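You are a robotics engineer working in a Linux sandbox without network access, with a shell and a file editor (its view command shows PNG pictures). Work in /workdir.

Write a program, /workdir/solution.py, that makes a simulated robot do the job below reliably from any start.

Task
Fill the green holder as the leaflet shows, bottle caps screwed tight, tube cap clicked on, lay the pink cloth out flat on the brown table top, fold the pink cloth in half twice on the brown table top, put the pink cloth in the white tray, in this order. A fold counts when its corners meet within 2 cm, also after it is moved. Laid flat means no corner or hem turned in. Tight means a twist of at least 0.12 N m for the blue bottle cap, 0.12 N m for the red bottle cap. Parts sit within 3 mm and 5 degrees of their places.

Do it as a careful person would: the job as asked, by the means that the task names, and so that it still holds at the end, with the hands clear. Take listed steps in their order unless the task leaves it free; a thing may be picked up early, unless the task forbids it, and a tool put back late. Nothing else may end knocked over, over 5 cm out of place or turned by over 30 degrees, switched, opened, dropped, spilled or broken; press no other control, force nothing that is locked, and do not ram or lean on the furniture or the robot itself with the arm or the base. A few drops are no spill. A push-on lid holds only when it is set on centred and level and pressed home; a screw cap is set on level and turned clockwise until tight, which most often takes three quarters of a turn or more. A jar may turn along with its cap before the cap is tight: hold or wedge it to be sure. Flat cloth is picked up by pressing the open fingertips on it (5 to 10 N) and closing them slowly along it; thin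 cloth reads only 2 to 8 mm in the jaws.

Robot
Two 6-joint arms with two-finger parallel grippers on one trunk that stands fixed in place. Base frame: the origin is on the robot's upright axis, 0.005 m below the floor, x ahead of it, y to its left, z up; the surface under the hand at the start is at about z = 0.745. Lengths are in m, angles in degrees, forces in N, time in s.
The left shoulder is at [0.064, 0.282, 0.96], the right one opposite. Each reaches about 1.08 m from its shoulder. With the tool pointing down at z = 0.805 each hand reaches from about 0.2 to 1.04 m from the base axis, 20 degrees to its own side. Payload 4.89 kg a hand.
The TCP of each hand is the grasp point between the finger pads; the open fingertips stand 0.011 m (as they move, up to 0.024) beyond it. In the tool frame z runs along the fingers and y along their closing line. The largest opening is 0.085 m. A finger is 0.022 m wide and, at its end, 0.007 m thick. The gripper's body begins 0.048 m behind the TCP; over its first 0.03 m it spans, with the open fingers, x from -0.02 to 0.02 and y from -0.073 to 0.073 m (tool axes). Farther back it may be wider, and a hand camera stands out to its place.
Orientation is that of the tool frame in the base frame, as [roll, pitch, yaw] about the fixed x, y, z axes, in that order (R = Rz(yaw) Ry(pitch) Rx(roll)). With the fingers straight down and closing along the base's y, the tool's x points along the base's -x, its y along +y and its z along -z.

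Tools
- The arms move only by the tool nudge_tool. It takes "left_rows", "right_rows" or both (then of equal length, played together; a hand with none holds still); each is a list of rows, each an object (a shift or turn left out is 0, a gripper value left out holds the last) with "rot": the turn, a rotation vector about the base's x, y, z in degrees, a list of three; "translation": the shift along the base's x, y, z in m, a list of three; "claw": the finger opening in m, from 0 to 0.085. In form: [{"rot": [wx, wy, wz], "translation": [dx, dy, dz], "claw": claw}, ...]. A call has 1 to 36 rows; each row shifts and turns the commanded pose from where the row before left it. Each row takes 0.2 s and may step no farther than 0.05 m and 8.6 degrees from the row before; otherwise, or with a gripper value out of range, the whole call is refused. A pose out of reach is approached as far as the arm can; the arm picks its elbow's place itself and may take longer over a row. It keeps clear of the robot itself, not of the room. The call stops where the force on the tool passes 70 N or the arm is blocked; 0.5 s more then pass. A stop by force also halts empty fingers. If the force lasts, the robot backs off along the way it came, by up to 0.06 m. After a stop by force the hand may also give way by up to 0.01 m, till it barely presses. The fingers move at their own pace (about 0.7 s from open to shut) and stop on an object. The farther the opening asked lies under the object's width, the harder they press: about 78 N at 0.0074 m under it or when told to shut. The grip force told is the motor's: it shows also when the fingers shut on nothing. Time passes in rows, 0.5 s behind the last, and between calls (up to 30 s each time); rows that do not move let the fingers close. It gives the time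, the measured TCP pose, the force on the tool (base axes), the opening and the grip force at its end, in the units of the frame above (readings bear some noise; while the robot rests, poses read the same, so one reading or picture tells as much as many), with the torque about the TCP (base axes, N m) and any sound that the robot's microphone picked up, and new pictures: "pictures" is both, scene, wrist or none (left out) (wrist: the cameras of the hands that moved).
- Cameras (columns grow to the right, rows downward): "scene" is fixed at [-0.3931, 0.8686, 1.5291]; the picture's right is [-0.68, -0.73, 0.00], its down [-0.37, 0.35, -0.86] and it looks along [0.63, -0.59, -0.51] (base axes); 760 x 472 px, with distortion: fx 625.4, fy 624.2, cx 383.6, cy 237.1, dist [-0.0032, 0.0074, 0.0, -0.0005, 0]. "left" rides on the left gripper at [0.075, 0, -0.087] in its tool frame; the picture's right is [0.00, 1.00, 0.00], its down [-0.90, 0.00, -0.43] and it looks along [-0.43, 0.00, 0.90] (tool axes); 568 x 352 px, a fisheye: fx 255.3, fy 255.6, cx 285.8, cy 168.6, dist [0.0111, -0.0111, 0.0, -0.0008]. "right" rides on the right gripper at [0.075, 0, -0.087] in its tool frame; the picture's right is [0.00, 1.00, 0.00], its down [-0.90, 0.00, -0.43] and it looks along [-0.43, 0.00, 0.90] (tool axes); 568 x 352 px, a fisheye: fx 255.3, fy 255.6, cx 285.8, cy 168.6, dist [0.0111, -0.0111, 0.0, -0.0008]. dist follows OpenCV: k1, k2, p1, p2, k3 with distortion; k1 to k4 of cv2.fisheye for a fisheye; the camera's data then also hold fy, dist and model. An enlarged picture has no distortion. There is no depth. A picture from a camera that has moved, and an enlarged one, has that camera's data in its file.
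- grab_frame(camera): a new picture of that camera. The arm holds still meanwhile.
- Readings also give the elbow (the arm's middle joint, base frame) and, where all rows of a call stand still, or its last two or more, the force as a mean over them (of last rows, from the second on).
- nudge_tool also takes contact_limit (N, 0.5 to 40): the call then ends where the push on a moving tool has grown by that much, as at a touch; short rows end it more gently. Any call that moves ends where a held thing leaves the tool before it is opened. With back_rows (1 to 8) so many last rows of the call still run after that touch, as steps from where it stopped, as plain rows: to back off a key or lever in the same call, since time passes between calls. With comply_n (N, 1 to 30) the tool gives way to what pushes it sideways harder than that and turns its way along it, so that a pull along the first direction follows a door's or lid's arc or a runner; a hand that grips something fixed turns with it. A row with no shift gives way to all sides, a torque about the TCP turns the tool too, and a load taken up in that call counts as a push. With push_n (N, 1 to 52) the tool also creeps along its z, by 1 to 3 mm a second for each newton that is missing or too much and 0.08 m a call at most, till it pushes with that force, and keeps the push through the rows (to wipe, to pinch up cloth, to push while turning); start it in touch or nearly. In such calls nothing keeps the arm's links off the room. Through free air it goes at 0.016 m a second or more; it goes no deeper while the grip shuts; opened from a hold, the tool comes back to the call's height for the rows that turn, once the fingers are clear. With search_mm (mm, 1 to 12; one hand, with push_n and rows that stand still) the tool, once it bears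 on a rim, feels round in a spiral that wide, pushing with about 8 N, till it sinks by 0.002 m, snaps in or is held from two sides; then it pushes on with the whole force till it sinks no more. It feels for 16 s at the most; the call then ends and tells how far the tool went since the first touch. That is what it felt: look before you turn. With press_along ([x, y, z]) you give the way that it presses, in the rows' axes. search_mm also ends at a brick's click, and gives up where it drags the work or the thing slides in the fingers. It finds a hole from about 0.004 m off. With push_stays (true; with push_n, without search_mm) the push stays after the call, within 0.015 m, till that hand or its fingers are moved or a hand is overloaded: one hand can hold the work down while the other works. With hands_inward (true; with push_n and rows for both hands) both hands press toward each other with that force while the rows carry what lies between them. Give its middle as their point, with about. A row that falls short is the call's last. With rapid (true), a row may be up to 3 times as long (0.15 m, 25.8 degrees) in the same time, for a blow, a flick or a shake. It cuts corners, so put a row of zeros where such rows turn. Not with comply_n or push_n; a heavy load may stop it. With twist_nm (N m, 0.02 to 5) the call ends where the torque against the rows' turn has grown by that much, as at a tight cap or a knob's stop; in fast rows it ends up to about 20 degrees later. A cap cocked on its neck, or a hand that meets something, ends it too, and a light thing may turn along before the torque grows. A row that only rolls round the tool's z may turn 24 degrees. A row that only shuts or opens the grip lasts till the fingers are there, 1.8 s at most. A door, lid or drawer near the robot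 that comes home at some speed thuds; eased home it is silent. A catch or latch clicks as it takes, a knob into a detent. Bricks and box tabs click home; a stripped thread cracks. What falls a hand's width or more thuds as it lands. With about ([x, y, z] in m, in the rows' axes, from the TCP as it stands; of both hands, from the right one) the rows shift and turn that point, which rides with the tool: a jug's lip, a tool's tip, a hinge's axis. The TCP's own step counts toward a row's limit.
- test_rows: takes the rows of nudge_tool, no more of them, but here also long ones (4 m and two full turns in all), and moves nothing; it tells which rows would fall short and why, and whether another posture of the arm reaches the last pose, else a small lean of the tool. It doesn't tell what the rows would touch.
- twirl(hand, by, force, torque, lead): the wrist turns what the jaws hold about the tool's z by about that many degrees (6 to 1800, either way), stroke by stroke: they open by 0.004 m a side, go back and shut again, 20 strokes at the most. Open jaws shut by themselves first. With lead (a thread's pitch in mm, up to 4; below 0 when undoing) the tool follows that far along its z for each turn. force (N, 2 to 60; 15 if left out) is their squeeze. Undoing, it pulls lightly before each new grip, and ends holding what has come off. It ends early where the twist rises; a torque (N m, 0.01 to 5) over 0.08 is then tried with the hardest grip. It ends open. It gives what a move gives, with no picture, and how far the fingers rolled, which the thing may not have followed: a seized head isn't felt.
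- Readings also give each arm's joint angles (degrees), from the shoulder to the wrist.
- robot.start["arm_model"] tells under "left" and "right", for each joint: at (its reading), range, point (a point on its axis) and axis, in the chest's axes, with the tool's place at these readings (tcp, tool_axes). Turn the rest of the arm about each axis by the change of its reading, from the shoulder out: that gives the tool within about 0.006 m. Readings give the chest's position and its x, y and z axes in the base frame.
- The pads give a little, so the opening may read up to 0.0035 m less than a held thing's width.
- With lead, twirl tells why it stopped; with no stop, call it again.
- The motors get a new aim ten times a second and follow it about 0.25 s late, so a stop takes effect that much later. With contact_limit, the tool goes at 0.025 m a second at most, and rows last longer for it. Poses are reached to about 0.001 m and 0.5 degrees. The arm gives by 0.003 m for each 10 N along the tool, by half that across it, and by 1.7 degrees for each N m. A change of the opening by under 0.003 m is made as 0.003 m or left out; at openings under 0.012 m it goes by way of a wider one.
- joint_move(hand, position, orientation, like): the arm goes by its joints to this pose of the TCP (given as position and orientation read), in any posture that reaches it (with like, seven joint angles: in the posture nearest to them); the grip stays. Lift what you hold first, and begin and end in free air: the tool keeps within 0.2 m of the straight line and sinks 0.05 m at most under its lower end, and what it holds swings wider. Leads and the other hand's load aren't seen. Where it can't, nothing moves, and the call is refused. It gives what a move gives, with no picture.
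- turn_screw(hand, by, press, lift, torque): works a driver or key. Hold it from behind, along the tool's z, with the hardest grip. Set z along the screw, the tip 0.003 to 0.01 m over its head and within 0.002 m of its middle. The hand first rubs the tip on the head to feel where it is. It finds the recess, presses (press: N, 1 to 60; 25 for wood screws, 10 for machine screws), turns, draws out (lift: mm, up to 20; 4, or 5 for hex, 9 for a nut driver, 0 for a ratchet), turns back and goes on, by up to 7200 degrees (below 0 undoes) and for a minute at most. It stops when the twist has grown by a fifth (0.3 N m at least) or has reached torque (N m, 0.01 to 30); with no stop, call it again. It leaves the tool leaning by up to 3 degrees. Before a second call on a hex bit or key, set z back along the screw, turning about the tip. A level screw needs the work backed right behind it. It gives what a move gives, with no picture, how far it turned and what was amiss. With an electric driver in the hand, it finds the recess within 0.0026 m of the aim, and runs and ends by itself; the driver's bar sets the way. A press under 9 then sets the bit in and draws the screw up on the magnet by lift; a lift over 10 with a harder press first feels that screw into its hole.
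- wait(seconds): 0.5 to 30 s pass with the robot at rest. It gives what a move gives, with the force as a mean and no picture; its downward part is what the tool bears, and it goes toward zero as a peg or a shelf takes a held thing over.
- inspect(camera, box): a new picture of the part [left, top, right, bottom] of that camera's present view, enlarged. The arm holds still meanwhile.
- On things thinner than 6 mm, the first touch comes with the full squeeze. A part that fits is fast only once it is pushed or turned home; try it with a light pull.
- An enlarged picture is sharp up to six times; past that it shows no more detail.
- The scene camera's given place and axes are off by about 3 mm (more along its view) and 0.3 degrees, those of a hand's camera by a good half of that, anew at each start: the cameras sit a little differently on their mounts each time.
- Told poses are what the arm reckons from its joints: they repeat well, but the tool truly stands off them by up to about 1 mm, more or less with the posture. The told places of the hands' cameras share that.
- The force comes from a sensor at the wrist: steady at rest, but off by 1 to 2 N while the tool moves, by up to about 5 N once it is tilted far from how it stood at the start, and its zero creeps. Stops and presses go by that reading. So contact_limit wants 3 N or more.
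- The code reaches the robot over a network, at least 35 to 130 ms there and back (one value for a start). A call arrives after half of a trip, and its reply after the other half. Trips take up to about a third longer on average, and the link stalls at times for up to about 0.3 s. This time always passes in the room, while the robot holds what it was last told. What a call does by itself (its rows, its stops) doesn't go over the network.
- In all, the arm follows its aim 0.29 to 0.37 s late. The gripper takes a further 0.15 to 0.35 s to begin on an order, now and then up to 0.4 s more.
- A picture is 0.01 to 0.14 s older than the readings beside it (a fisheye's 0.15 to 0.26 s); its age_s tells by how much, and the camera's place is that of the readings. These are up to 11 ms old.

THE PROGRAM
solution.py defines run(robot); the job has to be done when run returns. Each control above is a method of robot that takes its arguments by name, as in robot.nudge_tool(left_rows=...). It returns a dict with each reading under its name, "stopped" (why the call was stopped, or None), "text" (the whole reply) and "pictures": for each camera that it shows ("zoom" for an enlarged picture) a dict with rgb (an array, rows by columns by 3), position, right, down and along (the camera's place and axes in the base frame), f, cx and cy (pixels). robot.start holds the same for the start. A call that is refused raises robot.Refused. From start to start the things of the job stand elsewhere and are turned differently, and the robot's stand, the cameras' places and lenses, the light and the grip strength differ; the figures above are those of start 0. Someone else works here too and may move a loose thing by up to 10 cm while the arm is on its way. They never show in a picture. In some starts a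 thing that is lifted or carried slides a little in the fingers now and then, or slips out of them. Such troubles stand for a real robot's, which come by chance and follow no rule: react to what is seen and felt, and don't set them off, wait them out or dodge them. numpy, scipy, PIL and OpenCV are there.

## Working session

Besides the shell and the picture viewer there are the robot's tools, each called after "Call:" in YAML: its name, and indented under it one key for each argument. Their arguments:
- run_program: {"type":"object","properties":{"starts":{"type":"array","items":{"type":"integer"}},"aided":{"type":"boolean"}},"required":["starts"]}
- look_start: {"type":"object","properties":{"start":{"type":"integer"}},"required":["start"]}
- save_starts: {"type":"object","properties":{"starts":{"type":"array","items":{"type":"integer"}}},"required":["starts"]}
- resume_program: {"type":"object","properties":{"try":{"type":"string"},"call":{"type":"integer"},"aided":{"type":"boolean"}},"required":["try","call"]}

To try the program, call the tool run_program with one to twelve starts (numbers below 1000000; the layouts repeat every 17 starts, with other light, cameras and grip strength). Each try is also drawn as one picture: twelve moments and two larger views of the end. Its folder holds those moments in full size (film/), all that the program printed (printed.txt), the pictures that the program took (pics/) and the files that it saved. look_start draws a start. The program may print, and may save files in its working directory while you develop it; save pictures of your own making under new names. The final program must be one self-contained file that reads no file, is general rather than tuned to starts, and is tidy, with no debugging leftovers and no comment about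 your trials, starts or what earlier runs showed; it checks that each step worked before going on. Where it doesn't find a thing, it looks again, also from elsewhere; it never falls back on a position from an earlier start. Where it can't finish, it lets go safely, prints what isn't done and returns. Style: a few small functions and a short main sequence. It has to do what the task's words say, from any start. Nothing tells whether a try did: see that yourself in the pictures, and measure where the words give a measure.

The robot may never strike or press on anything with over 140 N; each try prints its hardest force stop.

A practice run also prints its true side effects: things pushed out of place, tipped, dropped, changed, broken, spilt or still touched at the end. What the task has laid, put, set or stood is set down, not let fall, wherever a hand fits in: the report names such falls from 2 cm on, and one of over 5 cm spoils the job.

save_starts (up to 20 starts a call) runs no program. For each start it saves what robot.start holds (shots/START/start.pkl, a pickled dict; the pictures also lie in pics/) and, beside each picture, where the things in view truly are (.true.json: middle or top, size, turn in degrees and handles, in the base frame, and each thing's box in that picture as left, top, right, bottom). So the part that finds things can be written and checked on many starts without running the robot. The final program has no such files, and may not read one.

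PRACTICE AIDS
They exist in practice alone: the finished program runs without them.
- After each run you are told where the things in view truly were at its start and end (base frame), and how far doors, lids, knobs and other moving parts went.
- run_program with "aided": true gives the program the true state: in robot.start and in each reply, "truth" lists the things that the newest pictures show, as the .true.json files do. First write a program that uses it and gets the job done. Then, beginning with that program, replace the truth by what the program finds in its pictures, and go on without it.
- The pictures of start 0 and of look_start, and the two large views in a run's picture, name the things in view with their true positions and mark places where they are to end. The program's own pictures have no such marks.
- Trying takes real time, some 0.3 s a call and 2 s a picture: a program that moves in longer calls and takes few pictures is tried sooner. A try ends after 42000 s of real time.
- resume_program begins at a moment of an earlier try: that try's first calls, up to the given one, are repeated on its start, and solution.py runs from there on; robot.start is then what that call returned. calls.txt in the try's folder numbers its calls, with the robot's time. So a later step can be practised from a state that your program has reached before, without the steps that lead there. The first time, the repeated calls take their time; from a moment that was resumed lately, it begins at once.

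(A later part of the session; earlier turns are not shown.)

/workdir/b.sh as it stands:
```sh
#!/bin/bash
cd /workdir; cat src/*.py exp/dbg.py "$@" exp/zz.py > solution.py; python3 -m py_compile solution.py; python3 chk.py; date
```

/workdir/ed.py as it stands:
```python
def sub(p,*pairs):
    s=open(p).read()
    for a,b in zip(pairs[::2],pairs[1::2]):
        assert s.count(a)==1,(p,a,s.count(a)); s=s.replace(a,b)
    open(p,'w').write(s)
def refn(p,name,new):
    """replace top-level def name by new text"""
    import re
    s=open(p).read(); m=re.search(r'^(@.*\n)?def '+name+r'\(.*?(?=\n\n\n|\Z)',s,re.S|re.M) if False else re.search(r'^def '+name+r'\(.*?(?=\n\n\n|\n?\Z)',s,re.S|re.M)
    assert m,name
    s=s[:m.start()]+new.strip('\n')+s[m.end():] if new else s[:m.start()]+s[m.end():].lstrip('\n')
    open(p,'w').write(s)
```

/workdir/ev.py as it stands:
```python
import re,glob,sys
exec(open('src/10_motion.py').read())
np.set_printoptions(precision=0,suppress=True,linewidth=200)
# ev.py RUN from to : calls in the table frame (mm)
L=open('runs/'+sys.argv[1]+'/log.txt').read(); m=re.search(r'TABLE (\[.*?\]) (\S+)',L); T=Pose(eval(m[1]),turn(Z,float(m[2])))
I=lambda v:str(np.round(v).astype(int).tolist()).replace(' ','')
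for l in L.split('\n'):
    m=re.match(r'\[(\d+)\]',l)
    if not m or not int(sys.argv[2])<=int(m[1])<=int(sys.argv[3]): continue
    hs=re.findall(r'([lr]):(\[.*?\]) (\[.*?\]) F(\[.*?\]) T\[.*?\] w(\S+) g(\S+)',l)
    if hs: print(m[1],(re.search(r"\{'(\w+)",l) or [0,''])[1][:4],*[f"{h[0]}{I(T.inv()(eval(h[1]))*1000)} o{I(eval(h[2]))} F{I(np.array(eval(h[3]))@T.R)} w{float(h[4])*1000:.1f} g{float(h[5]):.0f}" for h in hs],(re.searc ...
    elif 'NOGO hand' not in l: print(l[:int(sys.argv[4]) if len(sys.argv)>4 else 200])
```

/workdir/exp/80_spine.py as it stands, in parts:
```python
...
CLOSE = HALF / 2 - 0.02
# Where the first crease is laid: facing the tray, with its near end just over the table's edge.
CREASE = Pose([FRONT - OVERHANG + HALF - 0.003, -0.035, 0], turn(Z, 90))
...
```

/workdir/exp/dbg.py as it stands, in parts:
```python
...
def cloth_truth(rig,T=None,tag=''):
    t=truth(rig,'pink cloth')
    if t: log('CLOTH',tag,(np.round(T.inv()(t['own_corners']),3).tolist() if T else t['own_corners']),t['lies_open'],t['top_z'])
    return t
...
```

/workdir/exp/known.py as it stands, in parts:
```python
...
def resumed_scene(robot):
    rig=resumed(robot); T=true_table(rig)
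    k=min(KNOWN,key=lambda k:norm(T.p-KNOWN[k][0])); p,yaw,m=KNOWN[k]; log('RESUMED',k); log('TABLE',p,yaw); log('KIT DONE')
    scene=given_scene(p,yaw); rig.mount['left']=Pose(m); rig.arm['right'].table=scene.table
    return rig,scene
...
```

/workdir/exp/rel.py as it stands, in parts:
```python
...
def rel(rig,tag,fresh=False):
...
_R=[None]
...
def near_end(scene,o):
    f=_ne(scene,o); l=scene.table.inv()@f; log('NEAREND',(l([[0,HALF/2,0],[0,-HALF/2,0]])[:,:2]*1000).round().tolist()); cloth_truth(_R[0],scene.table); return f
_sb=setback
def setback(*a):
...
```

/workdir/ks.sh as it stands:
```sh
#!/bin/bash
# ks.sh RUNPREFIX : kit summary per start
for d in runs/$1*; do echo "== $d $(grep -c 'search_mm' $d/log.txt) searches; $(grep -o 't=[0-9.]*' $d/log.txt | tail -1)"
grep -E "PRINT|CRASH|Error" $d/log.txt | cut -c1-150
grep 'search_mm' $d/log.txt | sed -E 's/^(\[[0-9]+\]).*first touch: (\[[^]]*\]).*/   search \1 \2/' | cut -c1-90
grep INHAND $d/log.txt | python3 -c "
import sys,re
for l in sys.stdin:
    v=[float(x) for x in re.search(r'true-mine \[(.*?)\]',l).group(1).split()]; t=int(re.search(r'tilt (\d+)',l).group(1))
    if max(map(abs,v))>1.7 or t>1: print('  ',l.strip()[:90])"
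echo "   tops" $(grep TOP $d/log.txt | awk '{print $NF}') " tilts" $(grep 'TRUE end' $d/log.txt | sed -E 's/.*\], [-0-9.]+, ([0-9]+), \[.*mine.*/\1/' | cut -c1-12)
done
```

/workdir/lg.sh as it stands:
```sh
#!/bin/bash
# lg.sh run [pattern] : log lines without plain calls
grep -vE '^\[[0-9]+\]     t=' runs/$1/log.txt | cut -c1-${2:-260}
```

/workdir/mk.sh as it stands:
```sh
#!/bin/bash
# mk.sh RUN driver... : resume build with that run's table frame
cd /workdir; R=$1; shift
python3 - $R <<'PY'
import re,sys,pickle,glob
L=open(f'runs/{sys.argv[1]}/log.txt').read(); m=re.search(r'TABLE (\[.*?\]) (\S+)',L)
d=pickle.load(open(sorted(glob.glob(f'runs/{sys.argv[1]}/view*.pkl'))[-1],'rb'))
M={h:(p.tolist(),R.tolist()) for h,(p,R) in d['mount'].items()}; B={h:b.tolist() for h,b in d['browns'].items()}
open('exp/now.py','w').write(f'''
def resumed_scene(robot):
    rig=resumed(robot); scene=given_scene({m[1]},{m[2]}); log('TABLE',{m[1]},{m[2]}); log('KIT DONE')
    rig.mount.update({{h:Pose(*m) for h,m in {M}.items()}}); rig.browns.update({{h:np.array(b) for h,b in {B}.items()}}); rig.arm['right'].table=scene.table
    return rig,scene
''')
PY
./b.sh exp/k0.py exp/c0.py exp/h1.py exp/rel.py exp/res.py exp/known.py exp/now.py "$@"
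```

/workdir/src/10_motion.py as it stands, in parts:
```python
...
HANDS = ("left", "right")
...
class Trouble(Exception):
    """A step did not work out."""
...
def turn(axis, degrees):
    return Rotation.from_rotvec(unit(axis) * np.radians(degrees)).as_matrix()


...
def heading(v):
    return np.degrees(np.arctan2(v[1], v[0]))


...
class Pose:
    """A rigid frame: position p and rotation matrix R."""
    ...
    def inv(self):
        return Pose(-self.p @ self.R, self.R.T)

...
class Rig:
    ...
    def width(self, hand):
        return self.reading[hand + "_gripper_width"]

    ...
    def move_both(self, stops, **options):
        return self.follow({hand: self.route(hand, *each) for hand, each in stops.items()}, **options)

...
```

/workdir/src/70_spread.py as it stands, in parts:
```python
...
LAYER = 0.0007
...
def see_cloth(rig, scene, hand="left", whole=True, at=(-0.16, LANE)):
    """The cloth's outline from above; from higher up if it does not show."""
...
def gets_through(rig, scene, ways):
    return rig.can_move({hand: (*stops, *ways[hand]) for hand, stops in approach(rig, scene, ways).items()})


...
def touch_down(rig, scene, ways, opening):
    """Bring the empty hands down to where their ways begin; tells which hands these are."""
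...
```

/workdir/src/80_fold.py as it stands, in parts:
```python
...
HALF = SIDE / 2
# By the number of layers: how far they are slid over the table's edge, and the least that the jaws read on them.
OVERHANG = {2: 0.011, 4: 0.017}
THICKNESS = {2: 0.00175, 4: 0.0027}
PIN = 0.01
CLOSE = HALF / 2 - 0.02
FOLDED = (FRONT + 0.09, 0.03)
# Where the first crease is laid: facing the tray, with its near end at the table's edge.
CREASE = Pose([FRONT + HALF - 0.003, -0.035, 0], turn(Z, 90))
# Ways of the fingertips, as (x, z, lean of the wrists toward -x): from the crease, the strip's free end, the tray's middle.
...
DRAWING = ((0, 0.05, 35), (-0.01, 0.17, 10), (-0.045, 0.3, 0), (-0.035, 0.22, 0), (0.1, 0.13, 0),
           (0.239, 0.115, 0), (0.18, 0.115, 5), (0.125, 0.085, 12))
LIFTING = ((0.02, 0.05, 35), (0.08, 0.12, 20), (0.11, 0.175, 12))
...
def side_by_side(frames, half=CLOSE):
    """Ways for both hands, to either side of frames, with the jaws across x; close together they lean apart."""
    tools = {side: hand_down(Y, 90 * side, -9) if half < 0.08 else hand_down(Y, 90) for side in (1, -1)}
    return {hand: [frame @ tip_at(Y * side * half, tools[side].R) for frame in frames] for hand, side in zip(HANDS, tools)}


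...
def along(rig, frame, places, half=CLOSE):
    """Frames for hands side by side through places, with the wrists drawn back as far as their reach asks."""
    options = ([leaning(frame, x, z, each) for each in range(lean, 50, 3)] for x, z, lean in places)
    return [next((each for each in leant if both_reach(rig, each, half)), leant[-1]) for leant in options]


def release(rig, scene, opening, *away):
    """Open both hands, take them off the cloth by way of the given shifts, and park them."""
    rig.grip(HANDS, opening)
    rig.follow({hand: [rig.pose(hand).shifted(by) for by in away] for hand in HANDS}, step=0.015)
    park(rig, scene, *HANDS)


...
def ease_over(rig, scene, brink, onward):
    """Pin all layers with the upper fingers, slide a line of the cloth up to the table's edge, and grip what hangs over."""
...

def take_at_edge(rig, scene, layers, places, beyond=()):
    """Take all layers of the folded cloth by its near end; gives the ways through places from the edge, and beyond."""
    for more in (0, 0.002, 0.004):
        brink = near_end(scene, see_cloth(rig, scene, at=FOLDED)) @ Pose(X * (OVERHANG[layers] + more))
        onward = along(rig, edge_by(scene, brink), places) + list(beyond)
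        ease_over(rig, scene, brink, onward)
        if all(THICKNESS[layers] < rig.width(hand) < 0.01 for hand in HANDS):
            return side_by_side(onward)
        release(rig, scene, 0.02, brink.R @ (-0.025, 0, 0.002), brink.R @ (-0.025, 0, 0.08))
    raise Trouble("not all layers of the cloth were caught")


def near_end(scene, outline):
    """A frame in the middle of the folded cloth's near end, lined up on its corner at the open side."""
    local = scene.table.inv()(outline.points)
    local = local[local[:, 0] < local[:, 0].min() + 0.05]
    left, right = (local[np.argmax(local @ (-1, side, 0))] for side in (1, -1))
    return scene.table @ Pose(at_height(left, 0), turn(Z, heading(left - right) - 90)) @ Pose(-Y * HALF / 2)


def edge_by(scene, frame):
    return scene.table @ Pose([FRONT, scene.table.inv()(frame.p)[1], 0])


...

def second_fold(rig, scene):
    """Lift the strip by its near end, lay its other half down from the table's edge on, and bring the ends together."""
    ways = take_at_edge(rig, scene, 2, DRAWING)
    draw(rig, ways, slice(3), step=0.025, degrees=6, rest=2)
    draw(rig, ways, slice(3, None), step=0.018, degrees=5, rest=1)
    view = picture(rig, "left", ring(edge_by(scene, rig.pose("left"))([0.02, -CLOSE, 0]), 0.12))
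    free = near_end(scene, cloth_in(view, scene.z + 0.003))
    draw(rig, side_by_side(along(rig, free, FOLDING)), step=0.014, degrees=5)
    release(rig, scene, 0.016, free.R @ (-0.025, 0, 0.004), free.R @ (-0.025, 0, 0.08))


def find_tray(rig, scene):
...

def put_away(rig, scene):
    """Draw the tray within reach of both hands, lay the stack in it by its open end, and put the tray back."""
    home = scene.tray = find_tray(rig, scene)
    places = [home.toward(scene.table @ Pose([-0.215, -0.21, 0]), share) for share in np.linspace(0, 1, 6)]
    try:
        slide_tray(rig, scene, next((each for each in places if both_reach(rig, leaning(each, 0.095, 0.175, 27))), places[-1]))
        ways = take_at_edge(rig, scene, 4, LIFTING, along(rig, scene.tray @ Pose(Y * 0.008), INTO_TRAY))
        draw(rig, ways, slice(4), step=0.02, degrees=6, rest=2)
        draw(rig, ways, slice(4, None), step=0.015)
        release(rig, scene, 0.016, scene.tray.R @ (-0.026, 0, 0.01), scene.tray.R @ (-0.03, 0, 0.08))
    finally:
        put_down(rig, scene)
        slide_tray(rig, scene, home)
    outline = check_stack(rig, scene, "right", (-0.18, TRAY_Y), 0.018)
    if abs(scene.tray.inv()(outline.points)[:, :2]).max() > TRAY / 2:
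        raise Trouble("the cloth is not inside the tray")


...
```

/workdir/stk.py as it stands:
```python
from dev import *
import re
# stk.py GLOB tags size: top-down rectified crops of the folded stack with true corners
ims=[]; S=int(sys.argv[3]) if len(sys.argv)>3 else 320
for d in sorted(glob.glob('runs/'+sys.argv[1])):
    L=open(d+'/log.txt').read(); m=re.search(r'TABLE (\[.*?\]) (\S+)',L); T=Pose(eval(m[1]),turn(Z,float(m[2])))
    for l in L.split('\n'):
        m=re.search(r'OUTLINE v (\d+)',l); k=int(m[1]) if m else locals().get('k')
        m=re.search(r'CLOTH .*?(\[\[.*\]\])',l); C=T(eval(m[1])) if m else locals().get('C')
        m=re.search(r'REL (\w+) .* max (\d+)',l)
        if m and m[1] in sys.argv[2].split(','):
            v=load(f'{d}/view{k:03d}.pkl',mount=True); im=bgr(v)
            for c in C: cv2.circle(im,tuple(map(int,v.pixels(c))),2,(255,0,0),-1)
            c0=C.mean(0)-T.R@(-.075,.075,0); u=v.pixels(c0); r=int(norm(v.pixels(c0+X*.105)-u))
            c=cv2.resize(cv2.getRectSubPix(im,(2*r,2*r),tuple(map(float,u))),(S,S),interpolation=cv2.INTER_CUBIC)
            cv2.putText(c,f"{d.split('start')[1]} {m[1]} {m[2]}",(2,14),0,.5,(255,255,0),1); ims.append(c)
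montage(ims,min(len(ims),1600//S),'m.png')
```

```bash
cd /workdir
./ks.sh 090 | cut -c1-220; ./lg.sh 090_start150 230 | tail -32 | head -24; grep -h "REL slid" runs/090_start136/log.txt runs/090_start149/log.txt; python3 stk.py '090_start1[34][69]' fold2,tray 320
```

```text
== runs/090_start136 0 searches; t=951.8
   tops -0.7 0.0 0.0 0.6 0.7 -0.1 0.1 1.5 -0.9 -1.3  tilts 0 0 0 0 0 0 0 0 0
== runs/090_start137 0 searches; t=965.8
[100] PRINT Trying again: the red cap was not found
[123] PRINT Trying again: the brush is no longer where it was
   tops 0.3 -0.5 -0.2 0.4 0.4 -0.4 -0.5 1.1 -1.4 -2.5  tilts 0 0 0 0 0 0 0 0 0
== runs/090_start139 0 searches; t=857.0
[87] PRINT Trying again: the hand was stopped on its way: stopped in row 5 (left hand): the held thing left the tool; the commanded pose is now the me
   tops 0.1 -0.2 -0.1 0.7 0.8 0.0 -0.1 1.5 -0.7 -0.9  tilts 0 0 0 0 0 0 0 0 0
== runs/090_start140 0 searches; t=785.5
   [140] INHAND block true-mine [ 0.4  0.3 -2.2] tilt 0 yaw -86.0 w 0.0237
   tops 1.1 -0.3 -0.2 0.5 0.5 -0.2 -0.2 1.4 -1.6 -1.2  tilts 0 0 0 0 0 0 0 0 0
== runs/090_start142 0 searches; t=1025.6
[59] PRINT Trying again: the hand was stopped on its way: stopped in row 9 (left hand): the held thing left the tool; the commanded pose is now the me
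   tops -0.1 -0.2 -0.2 0.8 0.4 -0.2 0.0 1.4 -0.9 -0.6  tilts 0 0 0 0 0 0 0 0 0
== runs/090_start144 0 searches; t=811.8
[134] PRINT Trying again: the block is no longer where it was
   [165] INHAND blower true-mine [ 1.3 -2.  -0.1] tilt 0 yaw -111.0 w 0.0315
   tops 0.2 -0.1 0.0 0.7 0.7 -0.2 -0.2 1.4 -0.7 -0.5  tilts 0 0 0 0 0 0 0 0 0
== runs/090_start145 0 searches; t=1507.4
[309] PRINT Trying again: not all layers of the cloth were caught
[426] PRINT Trying again: not all layers of the cloth were caught
[585] PRINT Trying again: not all layers of the cloth were caught
[596] CRASH Traceback (most recent call last):
   [158] INHAND blower true-mine [ 1.7 -2.6  0.4] tilt 0 yaw -33.0 w 0.0313
   tops 0.6 -0.2 -0.3 0.5 0.5 -0.2 -0.2 1.3 -1.4 -1.7  tilts 0 0 0 0 0 0 0 0 0
== runs/090_start148 0 searches; t=842.5
   tops 0.2 -0.2 0.0 0.7 0.7 0.0 0.0 1.6 -1.1 -1.2  tilts 0 0 0 0 0 0 0 0 0
== runs/090_start149 0 searches; t=1448.7
[341] PRINT Trying again: not all layers of the cloth were caught
   [43] INHAND anti-static bottle true-mine [-0.7  1.8  0.5] tilt 0 yaw 90.0 w 0.022
   tops -0.1 0.1 0.1 1.0 0.9 0.2 0.2 1.7 -1.2 -0.9  tilts 0 0 0 0 0 0 0 0 0
== runs/090_start150 0 searches; t=1500.7
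[412] PRINT Trying again: the hands cannot get at the cloth
[478] PRINT Trying again: the hands cannot get at the cloth
[490] PRINT Trying again: the hands cannot get at the cloth
[502] PRINT Trying again: the hands cannot get at the cloth
[514] PRINT Trying again: the hands cannot get at the cloth
[526] PRINT Trying again: the hands cannot get at the cloth
[538] PRINT Trying again: the hands cannot get at the cloth
[550] PRINT Trying again: the hands cannot get at the cloth
[562] PRINT Trying again: the hands cannot get at the cloth
[574] PRINT Trying again: the hands cannot get at the cloth
[577] CRASH Traceback (most recent call last):
   tops 0.3 -0.2 0.1 0.8 0.7 0.1 0.0 1.6 -0.8 -0.7  tilts 0 0 0 0 0 1 0 0 0
== runs/090_start151 0 searches; t=839.3
[105] PRINT Trying again: the hand was stopped on its way: stopped in row 5 (left hand): the held thing left the tool; the commanded pose is now the m
   tops 0.2 0.0 -0.3 0.5 0.7 -0.2 -0.2 1.5 -1.1 -1.5  tilts 0 0 0 0 0 0 0 0 0
== runs/090_start152 0 searches; t=1501.0
[328] PRINT Trying again: not all layers of the cloth were caught
[534] PRINT Trying again: not all layers of the cloth were caught
[625] CRASH Traceback (most recent call last):
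   tops 0.3 -0.3 -0.7 0.5 0.4 -0.5 -0.4 1.4 -1.4 -1.0  tilts 0 0 0 0 0 0 0 0 0
  File "solution.py", line 1773, in run
    step(rig, scene)
    ~~~~^^^^^^^^^^^^
  File "solution.py", line 1753, in fold_away
    outline = spread_cloth(rig, scene)
  File "solution.py", line 1931, in g
    try: return f(*a,**k)
                ~^^^^^^^^
  File "solution.py", line 1539, in spread_cloth
    put_down(rig, scene)
    ~~~~~~~~^^^^^^^^^^^^
  File "solution.py", line 1407, in put_down
    park(rig, scene, hand)
    ~~~~^^^^^^^^^^^^^^^^^^
  File "solution.py", line 1287, in park
    rig.move_both({hand: (clear[hand], hand_down(scene.table([-0.33, aside[hand], 0.25]), 180)) for hand in hands})
    ~~~~~~~~~~~~~^^^^^^^^^^^^^^^^^^^^^^^^^^^^^^^^^^^^^^^^^^^^^^^^^^^^^^^^^^^^^^^^^^^^^^^^^^^^^^^^^^^^^^^^^^^^^^^^^^
  File "solution.py", line 215, in move_both
    return self.follow({hand: self.route(hand, *each) for hand, each in stops.items()}, **options)
           ~~~~~~~~~~~^^^^^^^^^^^^^^^^^^^^^^^^^^^^^^^^^^^^^^^^^^^^^^^^^^^^^^^^^^^^^^^^^^^^^^^^^^^^
  File "solution.py", line 205, in follow
    return self.rows(rows, **options)
           ~~~~~~~~~^^^^^^^^^^^^^^^^^
  File "solution.py", line 1974, in _rows
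[316] REL slid [[-5, -2, -4], [13, 6, 0], [-4, -4, 2], [-4, 0, 2]] max 21 [-0.3569  0.0883]
[295] REL slid [[13, 1, 0], [0, -5, 0], [4, 2, 1], [-18, 2, 0]] max 31 [-0.3416  0.094 ]
[309] REL slid [[18, 1, -1], [1, -4, -1], [1, 3, 2], [-19, 1, 0]] max 37 [-0.3491  0.0953]
[323] REL slid [[18, 0, 0], [-1, -4, 0], [-1, 2, 2], [-16, 1, -1]] max 34 [-0.3513  0.0965]
[497] REL slid [[149, -1, 0], [-147, -1, -2], [-148, 1, 1], [146, 0, 2]] max 297 [-0.2093  0.0968]
[528] REL slid [[15, 2, -1], [0, 1, -1], [-1, -5, -1], [-15, 3, 3]] max 30 [-0.3429  0.1043]
[542] REL slid [[21, 2, -4], [-1, 1, 0], [-3, -5, -3], [-18, 1, 7]] max 41 [-0.3506  0.1045]
[556] REL slid [[17, 2, 3], [-8, 0, 4], [-3, -4, 3], [-7, 2, -9]] max 27 [-0.3536  0.104 ]
```

View /workdir/m.png

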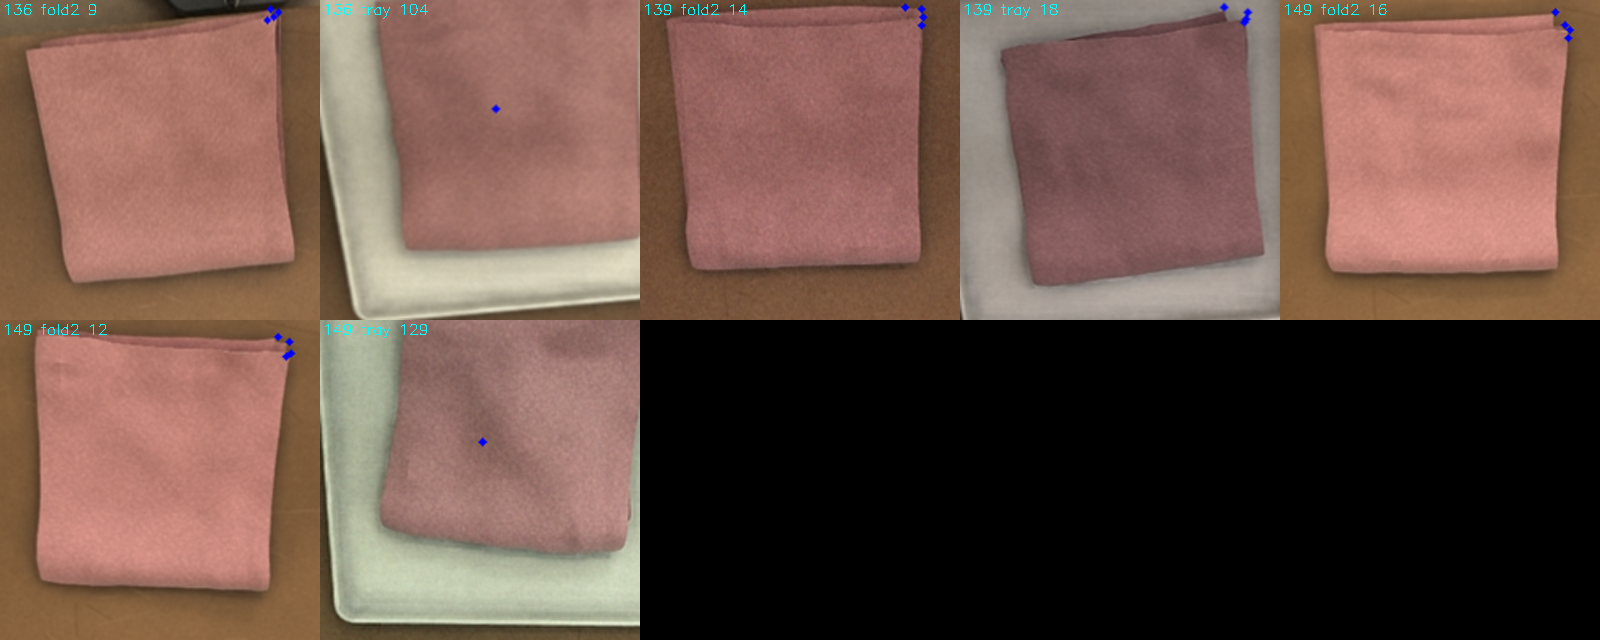

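```bash
cd /workdir && sed -n 270,282p runs/090_start149/calls.txt | cut -c1-100; python3 ev.py 090_start149 272 279 120 | grep -v "^\[" ; ./lg.sh 090_start150 250 | grep -E "^\[(3[4-9][0-9]|4[0-7][0-9])\]" | grep -vE ">> lay_out|TAUT" | cut -c1-250 | head -60; cat cm.py
```

```text
270 731.0 s nudge_tool
271 731.1 s inspect
272 733.7 s nudge_tool
273 735.1 s nudge_tool
274 737.2 s nudge_tool
275 741.2 s nudge_tool
276 743.8 s nudge_tool
277 743.9 s inspect
278 744.0 s inspect
279 746.2 s nudge_tool
280 746.3 s inspect
281 749.5 s nudge_tool
282 752.3 s nudge_tool
272  l[-324,79,39] o[140,7,83] F[1,1,-2] w2.0 g90 r[-327,-39,40] o[-140,7,-86] F[0,-1,2] w2.0 g90 
273  l[-324,79,39] o[140,7,83] F[1,0,-2] w15.9 g0 r[-326,-38,40] o[-140,7,-86] F[-1,-1,2] w15.9 g0 
274  l[-349,80,119] o[140,7,83] F[1,1,-2] w15.9 g0 r[-351,-38,120] o[-140,7,-86] F[-1,0,1] w15.9 g0 
275  l[-330,360,250] o[180,0,-180] F[0,0,-1] w15.9 g0 r[-330,-359,250] o[-180,0,180] F[0,1,0] w15.9 g0 
276  l[-196,30,283] o[-180,-8,180] F[-1,0,0] w85.3 g0 
279  r[-109,-301,282] o[-180,-8,-180] F[0,1,1] w85.3 g0 
[342] PINCH [('right', 0.0025, 87.6, 0.5, -21, 0)]
[346] OUTLINE v 46 area 0.311 edges [] [([-0.155, -0.328], 75, 2.6, [135, 72]), ([-0.278, -0.035], 68, 3.9, [21, 159]), ([-0.295, -0.093], 111, 1.4, [53, 34]), ([-0.225, -0.301], 125, 0.5, [70, 34]), ([-0.123, -0.16], 124, 2.0, [54, 43])]
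[346] CLOTH  [[-0.272, -0.04, 0.002], [-0.159, -0.122, 0.012], [-0.173, -0.382, 0.045], [-0.139, -0.133, 0.026]] 0.32 0.797
[351] PINCH [('left', 0.0032, 87.5, 0.5, 45, 0), ('right', 0.0025, 87.6, 0.9, 79, 0)]
[358] OUTLINE v 47 area 0.299 edges [] [([-0.141, 0.017], 86, 3.5, [255, 26]), ([-0.018, 0.083], 102, 1.9, [154, 320]), ([-0.162, 0.137], 66, 6.1, [21, 153]), ([-0.042, -0.235], 52, 4.7, [320, 25]), ([-0.063, -0.224], 130, 0.6, [24, 251])]
[358] CLOTH  [[-0.162, 0.133, 0.014], [-0.134, 0.018, 0.004], [-0.054, -0.248, 0.04], [-0.131, 0.016, 0.002]] 0.3 0.792
[364] PINCH [('left', 0.0015, 87.9, 2.7, -7, 0), ('right', 0.0025, 87.4, 1.8, 91, 0)]
[372] OUTLINE v 48 area 0.497 edges [] [([-0.337, -0.163], 72, 2.0, [258, 261]), ([-0.26, 0.197], 92, 0.4, [43, 25]), ([-0.335, 0.118], 45, 4.2, [26, 36]), ([-0.222, 0.196], 31, 14.9, [21, 21])]
[372] CLOTH  [[-0.219, 0.192, 0.01], [-0.328, 0.118, 0.012], [-0.333, -0.159, 0.002], [-0.128, 0.015, 0.029]] 0.51 0.776
[372] >> shake_out
[378] PINCH [('right', 0.0025, 87.6, 1.2, -38, 0)]
[382] OUTLINE v 49 area 0.299 edges [] [([-0.162, -0.326], 87, 0.2, [281, 47]), ([-0.153, -0.049], 116, 1.0, [60, 279]), ([-0.239, 0.011], 61, 2.4, [21, 21]), ([-0.206, -0.309], 130, 0.3, [46, 165]), ([-0.255, -0.153], 130, 0.5, [166, 33])]
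[382] CLOTH  [[-0.24, 0.012, 0.012], [-0.221, -0.144, 0.002], [-0.18, -0.372, 0.043], [-0.196, -0.15, 0.003]] 0.3 0.797
[388] PINCH [('left', 0.0025, 87.7, 0.5, 46, 0), ('right', 0.0025, 87.5, 0.5, -101, 0)]
[395] OUTLINE v 50 area 0.463 edges [0.279] [([-0.216, -0.057], 90, 1.1, [287, 259]), ([-0.013, 0.134], 85, 0.7, [31, 21]), ([-0.041, -0.288], 47, 3.2, [320, 288]), ([0.006, 0.108], 122, 1.0, [21, 320])]
[395] CLOTH  [[-0.02, 0.134, 0.012], [-0.215, -0.057, 0.002], [-0.06, -0.28, 0.039], [-0.189, -0.04, 0.002]] 0.45 0.793
[401] PINCH [('left', 0.0015, 88.0, 1.6, -21, 0), ('right', 0.0025, 88.0, 1.4, -93, 0)]
[409] OUTLINE v 51 area 0.885 edges [0.29, 0.275] [([-0.33, -0.156], 84, 1.4, [284, 275]), ([-0.339, 0.119], 88, 1.6, [275, 290]), ([-0.053, 0.166], 76, 1.7, [290, 21]), ([-0.05, -0.12], 131, 0.2, [276, 283])]
[409] CLOTH  [[-0.059, 0.164, 0.011], [-0.334, 0.12, 0.003], [-0.327, -0.153, 0.002], [-0.055, -0.116, 0.028]] 0.88 0.773
[409] >> lay_by_edge
[409] NOGO hand gap
[409] NOGO hand gap
[409] NOGO hand gap
[409] NOGO hand gap
[409] NOGO hand gap
[409] NOGO hand gap
[409] NOGO hand gap
[409] NOGO hand gap
[409] NOGO hand gap
[409] NOGO hand gap
[410] NOGO right hand would fall short: row 6 (row 6: the arm would meet the other arm; short by 0.104 m and 6.0 degrees; another posture of the arm reaches the last pose)
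[410] NOGO hand gap
[410] NOGO hand gap
[410] NOGO hand gap
[410] NOGO hand gap
[411] NOGO right hand would fall short: row 6 (row 6: the arm would meet the other arm; short by 0.104 m and 11.0 degrees; another posture of the arm reaches the last pose)
[411] NOGO hand gap
[411] NOGO hand gap
[411] NOGO hand gap
[411] NOGO hand gap
[411] NOGO hand gap
[411] NOGO hand gap
[411] NOGO hand gap
[411] NOGO hand gap
[411] NOGO hand gap
[411] NOGO hand gap
[411] NOGO hand gap
[412] NOGO right hand would fall short: row 6 (row 6: the arm would meet the other arm; short by 0.104 m and 17.0 degrees; another posture of the arm reaches the last pose)
[412] NOGO hand gap
[412] NOGO hand gap
[412] NOGO hand gap
[412] NOGO hand gap
[412] NOGO hand gap
[412] NOGO hand gap
[412] NOGO hand gap
[412] NOGO hand gap
[412] NOGO hand gap
[412] NOGO hand gap
[412] NOGO hand gap
[412] NOGO hand gap
import cv2,glob,sys,numpy as np
# cm.py RUNGLOB [cols w] [pattern]: montage of cloth views
cols=int(sys.argv[2]) if len(sys.argv)>2 else 5; w=int(sys.argv[3]) if len(sys.argv)>3 else 300
pat=sys.argv[4] if len(sys.argv)>4 else 'c*.jpg'
ims=[]
for d in sorted(glob.glob('runs/'+sys.argv[1])):
  for f in sorted(glob.glob(d+'/'+pat)):
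    i=cv2.imread(f); s=w/max(i.shape[:2]); i=cv2.resize(i,None,fx=s,fy=s,interpolation=cv2.INTER_AREA)
    c=np.zeros((int(w*(0.63 if 'scene' in pat else 1))+1,w+1,3),np.uint8); i=i[:c.shape[0],:c.shape[1]]; c[:i.shape[0],:i.shape[1]]=i
    cv2.putText(c,d.split('start')[1]+':'+f.split('/')[-1][:4],(3,14),0,.5,(255,255,0),1); ims.append(c)
ims+=[ims[0]*0]*(-len(ims)%cols)
cv2.imwrite('m.png',np.vstack([np.hstack(ims[i:i+cols]) for i in range(0,len(ims),cols)]))
```

```bash
cd /workdir && ./lg.sh 090_start150 250 | grep -E "^\[(4[1-7][0-9])\]" | grep -vE ">> lay_out|TAUT|NOGO" | cut -c1-250; ./lg.sh 090_start150 120 | grep -E "^\[(47[0-9])\] NOGO" | cut -d' ' -f2- | sort | uniq -c;  python3 cm.py 090_start150 3 400 'c05[1-6].jpg'
```

```text
[412] PINCH []
[412] PRINT Trying again: the hands cannot get at the cloth
[419] OUTLINE v 52 area 0.886 edges [0.289, 0.276] [([-0.33, -0.157], 84, 1.3, [285, 276]), ([-0.339, 0.119], 85, 2.5, [275, 290]), ([-0.054, 0.166], 79, 1.4, [289, 21]), ([-0.05, -0.12], 133, 0.3, [277, 284])]
[419] CLOTH  [[-0.059, 0.164, 0.011], [-0.334, 0.12, 0.003], [-0.327, -0.153, 0.002], [-0.055, -0.116, 0.028]] 0.88 0.773
[419] >> stretch
[429] OUTLINE v 53 area 0.935 edges [0.295, 0.299] [([-0.312, -0.168], 86, 1.5, [292, 293]), ([-0.347, 0.125], 85, 2.7, [293, 297]), ([-0.049, 0.145], 77, 1.9, [298, 21]), ([-0.022, -0.14], 118, 0.8, [273, 291])]
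[429] CLOTH  [[-0.054, 0.144, 0.009], [-0.341, 0.122, 0.002], [-0.309, -0.166, 0.002], [-0.03, -0.133, 0.028]] 0.93 0.773
[429] >> lay_by_edge
[435] PINCH [('left', 0.002, 87.9, 8.8, 14, 0), ('right', 0.0025, 87.5, 8.5, -41, 0)]
[443] OUTLINE v 54 area 0.883 edges [0.292, 0.275] [([-0.332, -0.159], 88, 0.7, [286, 40]), ([-0.049, 0.135], 87, 1.0, [290, 21]), ([-0.341, 0.116], 73, 3.0, [32, 291]), ([-0.05, -0.154], 115, 1.3, [279, 285])]
[443] CLOTH  [[-0.054, 0.134, 0.01], [-0.33, 0.116, 0.007], [-0.331, -0.156, 0.002], [-0.058, -0.146, 0.027]] 0.88 0.772
[443] >> stretch
[453] OUTLINE v 55 area 0.934 edges [0.295, 0.301] [([-0.325, -0.172], 84, 0.1, [291, 295]), ([-0.343, 0.123], 79, 3.4, [296, 300]), ([-0.042, 0.121], 86, 0.8, [300, 21]), ([-0.038, -0.162], 121, 0.5, [275, 291])]
[453] CLOTH  [[-0.046, 0.121, 0.01], [-0.337, 0.121, 0.002], [-0.323, -0.168, 0.002], [-0.045, -0.154, 0.027]] 0.93 0.772
[453] >> lay_by_edge
[465] PINCH [('left', 0.0015, 87.8, 2.8, 14, 0), ('right', 0.0025, 87.7, 2.0, -38, 0)]
[473] OUTLINE v 56 area 0.791 edges [0.261] [([-0.335, -0.163], 82, 0.1, [287, 215]), ([-0.087, 0.14], 90, 1.0, [98, 74]), ([-0.343, 0.086], 92, 5.1, [23, 28]), ([-0.053, -0.144], 121, 0.6, [224, 286]), ([-0.326, 0.06], 167, 3.8, [21, 21])]
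[473] CLOTH  [[-0.09, 0.139, 0.009], [-0.328, 0.094, 0.002], [-0.333, -0.159, 0.002], [-0.058, -0.137, 0.027]] 0.78 0.774
[473] >> lay_by_edge
[478] PINCH []
[478] PRINT Trying again: the hands cannot get at the cloth
     31 NOGO hand gap
      1 NOGO right hand would fall short: row 6 (row 6: the arm would meet the other arm; short by 0.088 m and 4.0 degrees
      1 NOGO right hand would fall short: row 6 (row 6: the arm would meet the other arm; short by 0.089 m and 14.0 degree
      1 NOGO right hand would fall short: row 6 (row 6: the arm would meet the other arm; short by 0.089 m and 8.0 degrees
      1 NOGO right hand would fall short: row 6 (row 6: the arm would meet the other arm; short by 0.091 m and 19.0 degree
      1 NOGO right hand would fall short: row 6 (row 6: the arm would meet the other arm; short by 0.092 m and 19.0 degree
```

View /workdir/m.png

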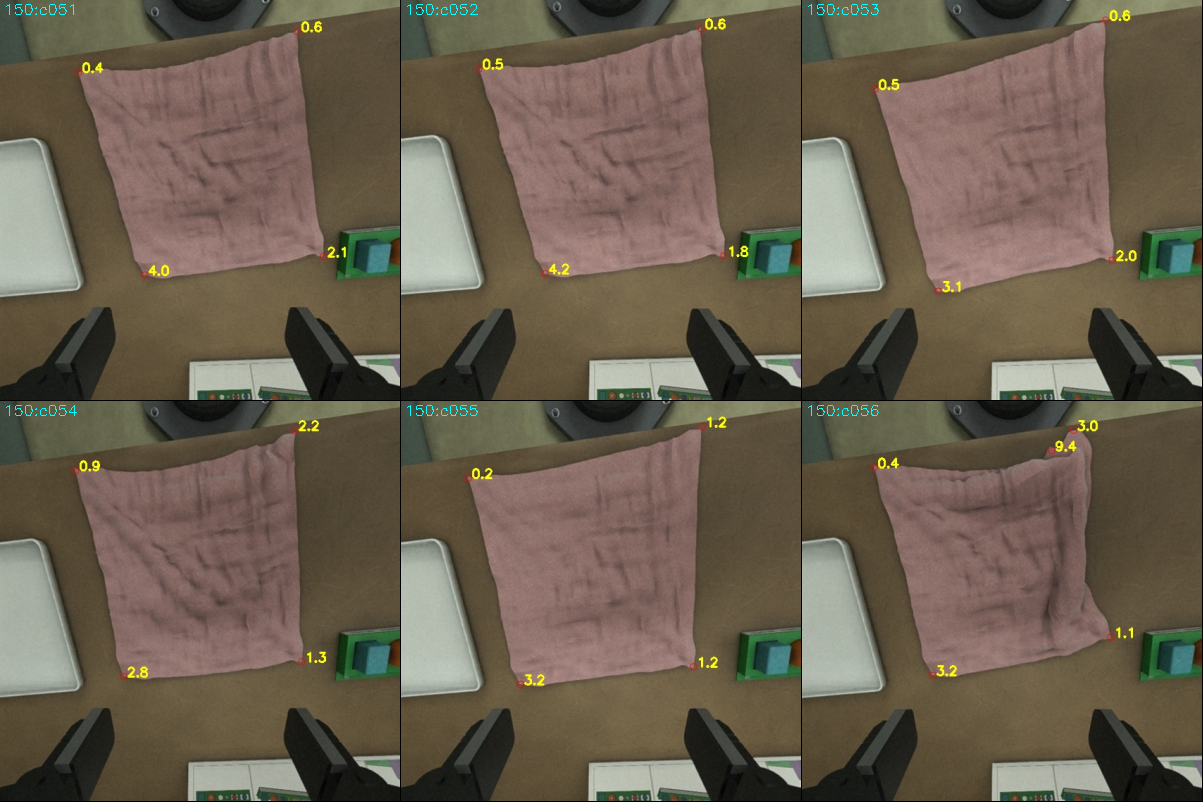

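```bash
cd /workdir && python3 - <<'E'
from ed import *
p='src/80_fold.py'
sub(p,'''# By the number of layers: how far they are slid over the table's edge, and the least that the jaws read on them.
OVERHANG = {2: 0.011, 4: 0.017}
THICKNESS = {2: 0.00175, 4: 0.0027}
''','''STRIP_OVER, STACK_OVER = 0.011, 0.017
''','with its near end at the table\'s edge.','with its near end just over the table\'s edge.','FRONT + HALF - 0.003','FRONT - STRIP_OVER + HALF - 0.002')
refn(p,'take_at_edge','''
def take_at_edge(rig, scene, over, thickness, places, beyond=()):
    """Take all layers of the folded cloth by its near end; gives the ways through places from the edge, and beyond."""
    for attempt in range(3):
        brink = near_end(scene, see_cloth(rig, scene, at=FOLDED)) @ Pose(X * (over + 0.002 * attempt))
        onward = along(rig, edge_by(scene, brink), places) + list(beyond)
        ease_over(rig, scene, brink, onward)
        if all(thickness - 0.0001 * attempt < rig.width(hand) < 0.01 for hand in HANDS):
            return side_by_side(onward)
        release(rig, scene, 0.02, brink.R @ (-0.025, 0, 0.002), brink.R @ (-0.025, 0, 0.08))
    raise Trouble("not all layers of the cloth were caught")


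def shove(rig, scene):
    """Push the stack at its spine, which does not shift its layers, till its open end hangs over the table's edge."""
    for _ in range(3):
        outline = see_cloth(rig, scene, at=FOLDED)
        brink = near_end(scene, outline) @ Pose(X * STACK_OVER)
        edge, local = edge_by(scene, brink), brink.inv()(outline.points)
        if edge.inv()(brink([Y * CLOSE, -Y * CLOSE]))[:, 0].max() < 0.003:
            return
        left, right = (local[abs(local[:, 1] - y) < 0.012, 0].max() for y in (CLOSE, -CLOSE))
        behind = Pose([(left + right) / 2, 0, 0.0015], turn(Z, heading([2 * CLOSE, right - left])))
        ways = side_by_side([brink @ behind @ Pose(X * 0.012), edge @ behind])
        touch_down(rig, scene, gets_through(rig, scene, ways) and ways, 0)
        rig.move_both({hand: way[1:] for hand, way in ways.items()}, step=0.005)
        release(rig, scene, 0, edge.R @ (0.01, 0, 0), edge.R @ (0.01, 0, 0.08))
''')
sub(p,'''take_at_edge(rig, scene, 2, DRAWING)
''','''take_at_edge(rig, scene, STRIP_OVER, 2 * LAYER, DRAWING)
    doubled = min(map(rig.width, HANDS))
''','''free.R @ (-0.025, 0, 0.08))
''','''free.R @ (-0.025, 0, 0.08))
    return doubled
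''','def put_away(rig, scene)','def put_away(rig, scene, doubled)',
'''        ways = take_at_edge(rig, scene, 4, LIFTING,''','''        shove(rig, scene)
        ways = take_at_edge(rig, scene, STACK_OVER, doubled + 1.5 * LAYER, LIFTING,''',
'            second_fold(rig, scene)\n','            doubled = second_fold(rig, scene)\n','put_away(rig, scene)\n','put_away(rig, scene, doubled)\n')
sub('exp/rel.py',"cloth_truth(_R[0],scene.table); return f","cloth_truth(_R[0],scene.table); return f\n_after('shove',lambda rig,s: rel(rig,'shoved'))")
E
cat > exp/j2.py <<'E'
def run(robot):
    rig,scene=resumed_scene(robot); rig.strength=90; o=see_cloth(rig,scene,at=FOLDED); rel(rig,'fold2')
    put_away(rig,scene,0.002)
E
./mk.sh 090_start149 exp/j2.py
```

```text
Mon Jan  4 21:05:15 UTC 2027
```

Call:
resume_program:
  try: "runs/090_start149"
  call: 275
  aided: true

```text
start 149: the program ran to its end; ended at 911 s after 92 calls; force stops 0; side effects: none; picture: runs/091_start149/film.png
truly, at the start (base frame, m): cleaner dropper bottle middle [0.604, 0.262, 0.789], turned -149.0 degrees; anti-static dropper bottle middle [0.671, 0.325, 0.789], turned -177.0 degrees; yellow dusting brush middle [0.598, 0.366, 0.756], turned 97.0 degrees; purple swab tube middle [0.551, 0.219, 0.785], turned 72.0 degrees; orange dust blower middle [0.752, 0.046, 0.795], turned 166.0 degrees; teal polishing block middle [0.63, 0.173, 0.775], turned 75.0 degrees; blue bottle cap middle [0.599, 0.01, 0.76], turned -170.0 degrees; red bottle cap middle [0.692, 0.416, 0.76], turned -81.0 degrees; white tube cap middle [0.687, 0.188, 0.757], turned -20.0 degrees; pink cloth middle [0.757, -0.096, 0.766], its own corners [[0.779, -0.035, 0.75], [0.811, -0.137, 0.753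], [0.783, -0.221, 0.75], [0.697, -0.071, 0.75]], 27% lying open; brown table top top [0.813, -0.1, 0.749], turned -90.0 degrees; tray top [0.661, -0.429, 0.753], turned -90.0 degrees; white tray middle [0.661, -0.429, 0.759], turned -90.0 degrees
truly, at the end (base frame, m): cleaner dropper bottle middle [0.756, 0.313, 0.793], turned -92.0 degrees; anti-static dropper bottle middle [0.755, 0.268, 0.793], turned 87.0 degrees; yellow dusting brush middle [0.756, 0.234, 0.81], turned 58.0 degrees; purple swab tube middle [0.755, 0.204, 0.789], turned 4.0 degrees; orange dust blower middle [0.754, 0.161, 0.799], turned 122.0 degrees; teal polishing block middle [0.754, 0.114, 0.779], turned 89.0 degrees; blue bottle cap middle [0.756, 0.313, 0.827], turned -48.0 degrees; red bottle cap middle [0.755, 0.268, 0.827], turned 174.0 degrees; white tube cap middle [0.755, 0.204, 0.823], turned -100.0 degrees; pink cloth middle [0.51, -0.073, 0.753], its own corners [[0.443, 0.002, 0.767], [0.467, 0.002, 0.75], [0.453, -0.008, 0.757], [0.449, 0.0, 0.759]], 24% lying open; brown table top top [0.813, -0.1, 0.749], turned -90.0 degrees; tray top [0.663, -0.429, 0.753], turned -90.0 degrees; white tray middle [0.663, -0.429, 0.759], turned -90.0 degrees
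```

```bash
cd /workdir; ./lg.sh 091_start149 200 | grep -vE "OUTLINE"
```

```text
[0] TABLE [0.81298, -0.10126, 0.74816] -0.2
[0] KIT DONE
[2] CLOTH  [[-0.323, 0.096, 0.013], [-0.328, 0.095, 0.002], [-0.334, 0.089, 0.005], [-0.32, 0.097, 0.007]] 0.26 0.77
[2] REL fold2 [[-2, 1, -5], [-8, -5, -2], [6, 3, 0], [3, 2, 6]] max 16 [-0.3266  0.0944]
[4] >> slide_tray
[11] TRAY [-0.1757 -0.2819  0.    ] [-0.1766 -0.2815  0.    ] [-0.175  -0.2804  0.0108]
[11] >> shove
[13] CLOTH  [[-0.323, 0.096, 0.013], [-0.328, 0.095, 0.002], [-0.334, 0.089, 0.005], [-0.32, 0.097, 0.007]] 0.26 0.77
[13] NEAREND [[-335.0, 87.0], [-328.0, -63.0]]
[13] CLOTH  [[-0.323, 0.096, 0.013], [-0.328, 0.095, 0.002], [-0.334, 0.089, 0.005], [-0.32, 0.097, 0.007]] 0.26 0.77
[22] CLOTH  [[-0.333, 0.105, 0.013], [-0.336, 0.104, 0.002], [-0.343, 0.098, 0.004], [-0.33, 0.105, 0.006]] 0.25 0.769
[22] NEAREND [[-343.0, 96.0], [-352.0, -53.0]]
[22] CLOTH  [[-0.333, 0.105, 0.013], [-0.336, 0.104, 0.002], [-0.343, 0.098, 0.004], [-0.33, 0.105, 0.006]] 0.25 0.769
[31] CLOTH  [[-0.334, 0.105, 0.012], [-0.336, 0.104, 0.002], [-0.344, 0.098, 0.004], [-0.33, 0.105, 0.006]] 0.24 0.774
[31] NEAREND [[-336.0, 105.0], [-351.0, -45.0]]
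[31] CLOTH  [[-0.334, 0.105, 0.012], [-0.336, 0.104, 0.002], [-0.344, 0.098, 0.004], [-0.33, 0.105, 0.006]] 0.24 0.774
[38] REL shoved [[2, 1, -5], [-8, -4, -2], [4, 2, 0], [1, 2, 6]] max 14 [-0.3406  0.1023]
[40] CLOTH  [[-0.339, 0.104, 0.013], [-0.338, 0.103, 0.002], [-0.348, 0.098, 0.005], [-0.336, 0.104, 0.007]] 0.23 0.778
[40] NEAREND [[-342.0, 104.0], [-351.0, -46.0]]
[40] CLOTH  [[-0.339, 0.104, 0.013], [-0.338, 0.103, 0.002], [-0.348, 0.098, 0.005], [-0.336, 0.104, 0.007]] 0.23 0.778
[40] >> ease_over
[44] LEAN 46
[45] REL slid [[11, 1, -2], [-6, -5, -2], [4, 1, -1], [-10, 3, 5]] max 22 [-0.3498  0.102 ]
[49] SCOOPW 0.0027,0.0036
[54] CLOTH  [[-0.362, 0.104, 0.012], [-0.339, 0.103, 0.002], [-0.357, 0.099, 0.003], [-0.35, 0.103, 0.004]] 0.24 0.77
[54] NEAREND [[-364.0, 102.0], [-367.0, -48.0]]
[54] CLOTH  [[-0.362, 0.104, 0.012], [-0.339, 0.103, 0.002], [-0.357, 0.099, 0.003], [-0.35, 0.103, 0.004]] 0.24 0.77
[54] >> ease_over
[58] LEAN 46
[59] REL slid [[15, 1, -3], [-2, -3, -5], [0, 0, 1], [-14, 1, 6]] max 30 [-0.3588  0.1018]
[63] SCOOPW 0.0027,0.0036
[68] CLOTH  [[-0.371, 0.103, 0.004], [-0.343, 0.103, 0.002], [-0.361, 0.098, -0.004], [-0.361, 0.102, 0.001]] 0.25 0.769
[68] NEAREND [[-373.0, 100.0], [-368.0, -50.0]]
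[68] CLOTH  [[-0.371, 0.103, 0.004], [-0.343, 0.103, 0.002], [-0.361, 0.098, -0.004], [-0.361, 0.102, 0.001]] 0.25 0.769
[68] >> ease_over
[72] LEAN 46
[73] REL slid [[15, 1, 5], [-2, -4, -5], [-3, 1, -1], [-11, 3, 1]] max 26 [-0.3588  0.1023]
[77] SCOOPW 0.0027,0.0044
[84] >> slide_tray
[91] TRAY [-0.1497 -0.3287  0.    ] [-0.151  -0.3292  0.    ] [-0.1488 -0.3283  0.0108]
[91] CRASH Traceback (most recent call last):
  File "solution.py", line 2041, in run
    try: _run(robot)
         ~~~~^^^^^^^
  File "solution.py", line 2038, in run
    put_away(rig,scene,0.002)
    ~~~~~~~~^^^^^^^^^^^^^^^^^
  File "solution.py", line 1754, in put_away
    ways = take_at_edge(rig, scene, STACK_OVER, doubled + 1.5 * LAYER, LIFTING, along(rig, scene.tray @ Pose(Y * 0.008), INTO_TRAY))
  File "solution.py", line 1658, in take_at_edge
    raise Trouble("not all layers of the cloth were caught")
<run_path>.Trouble: not all layers of the cloth were caught
```

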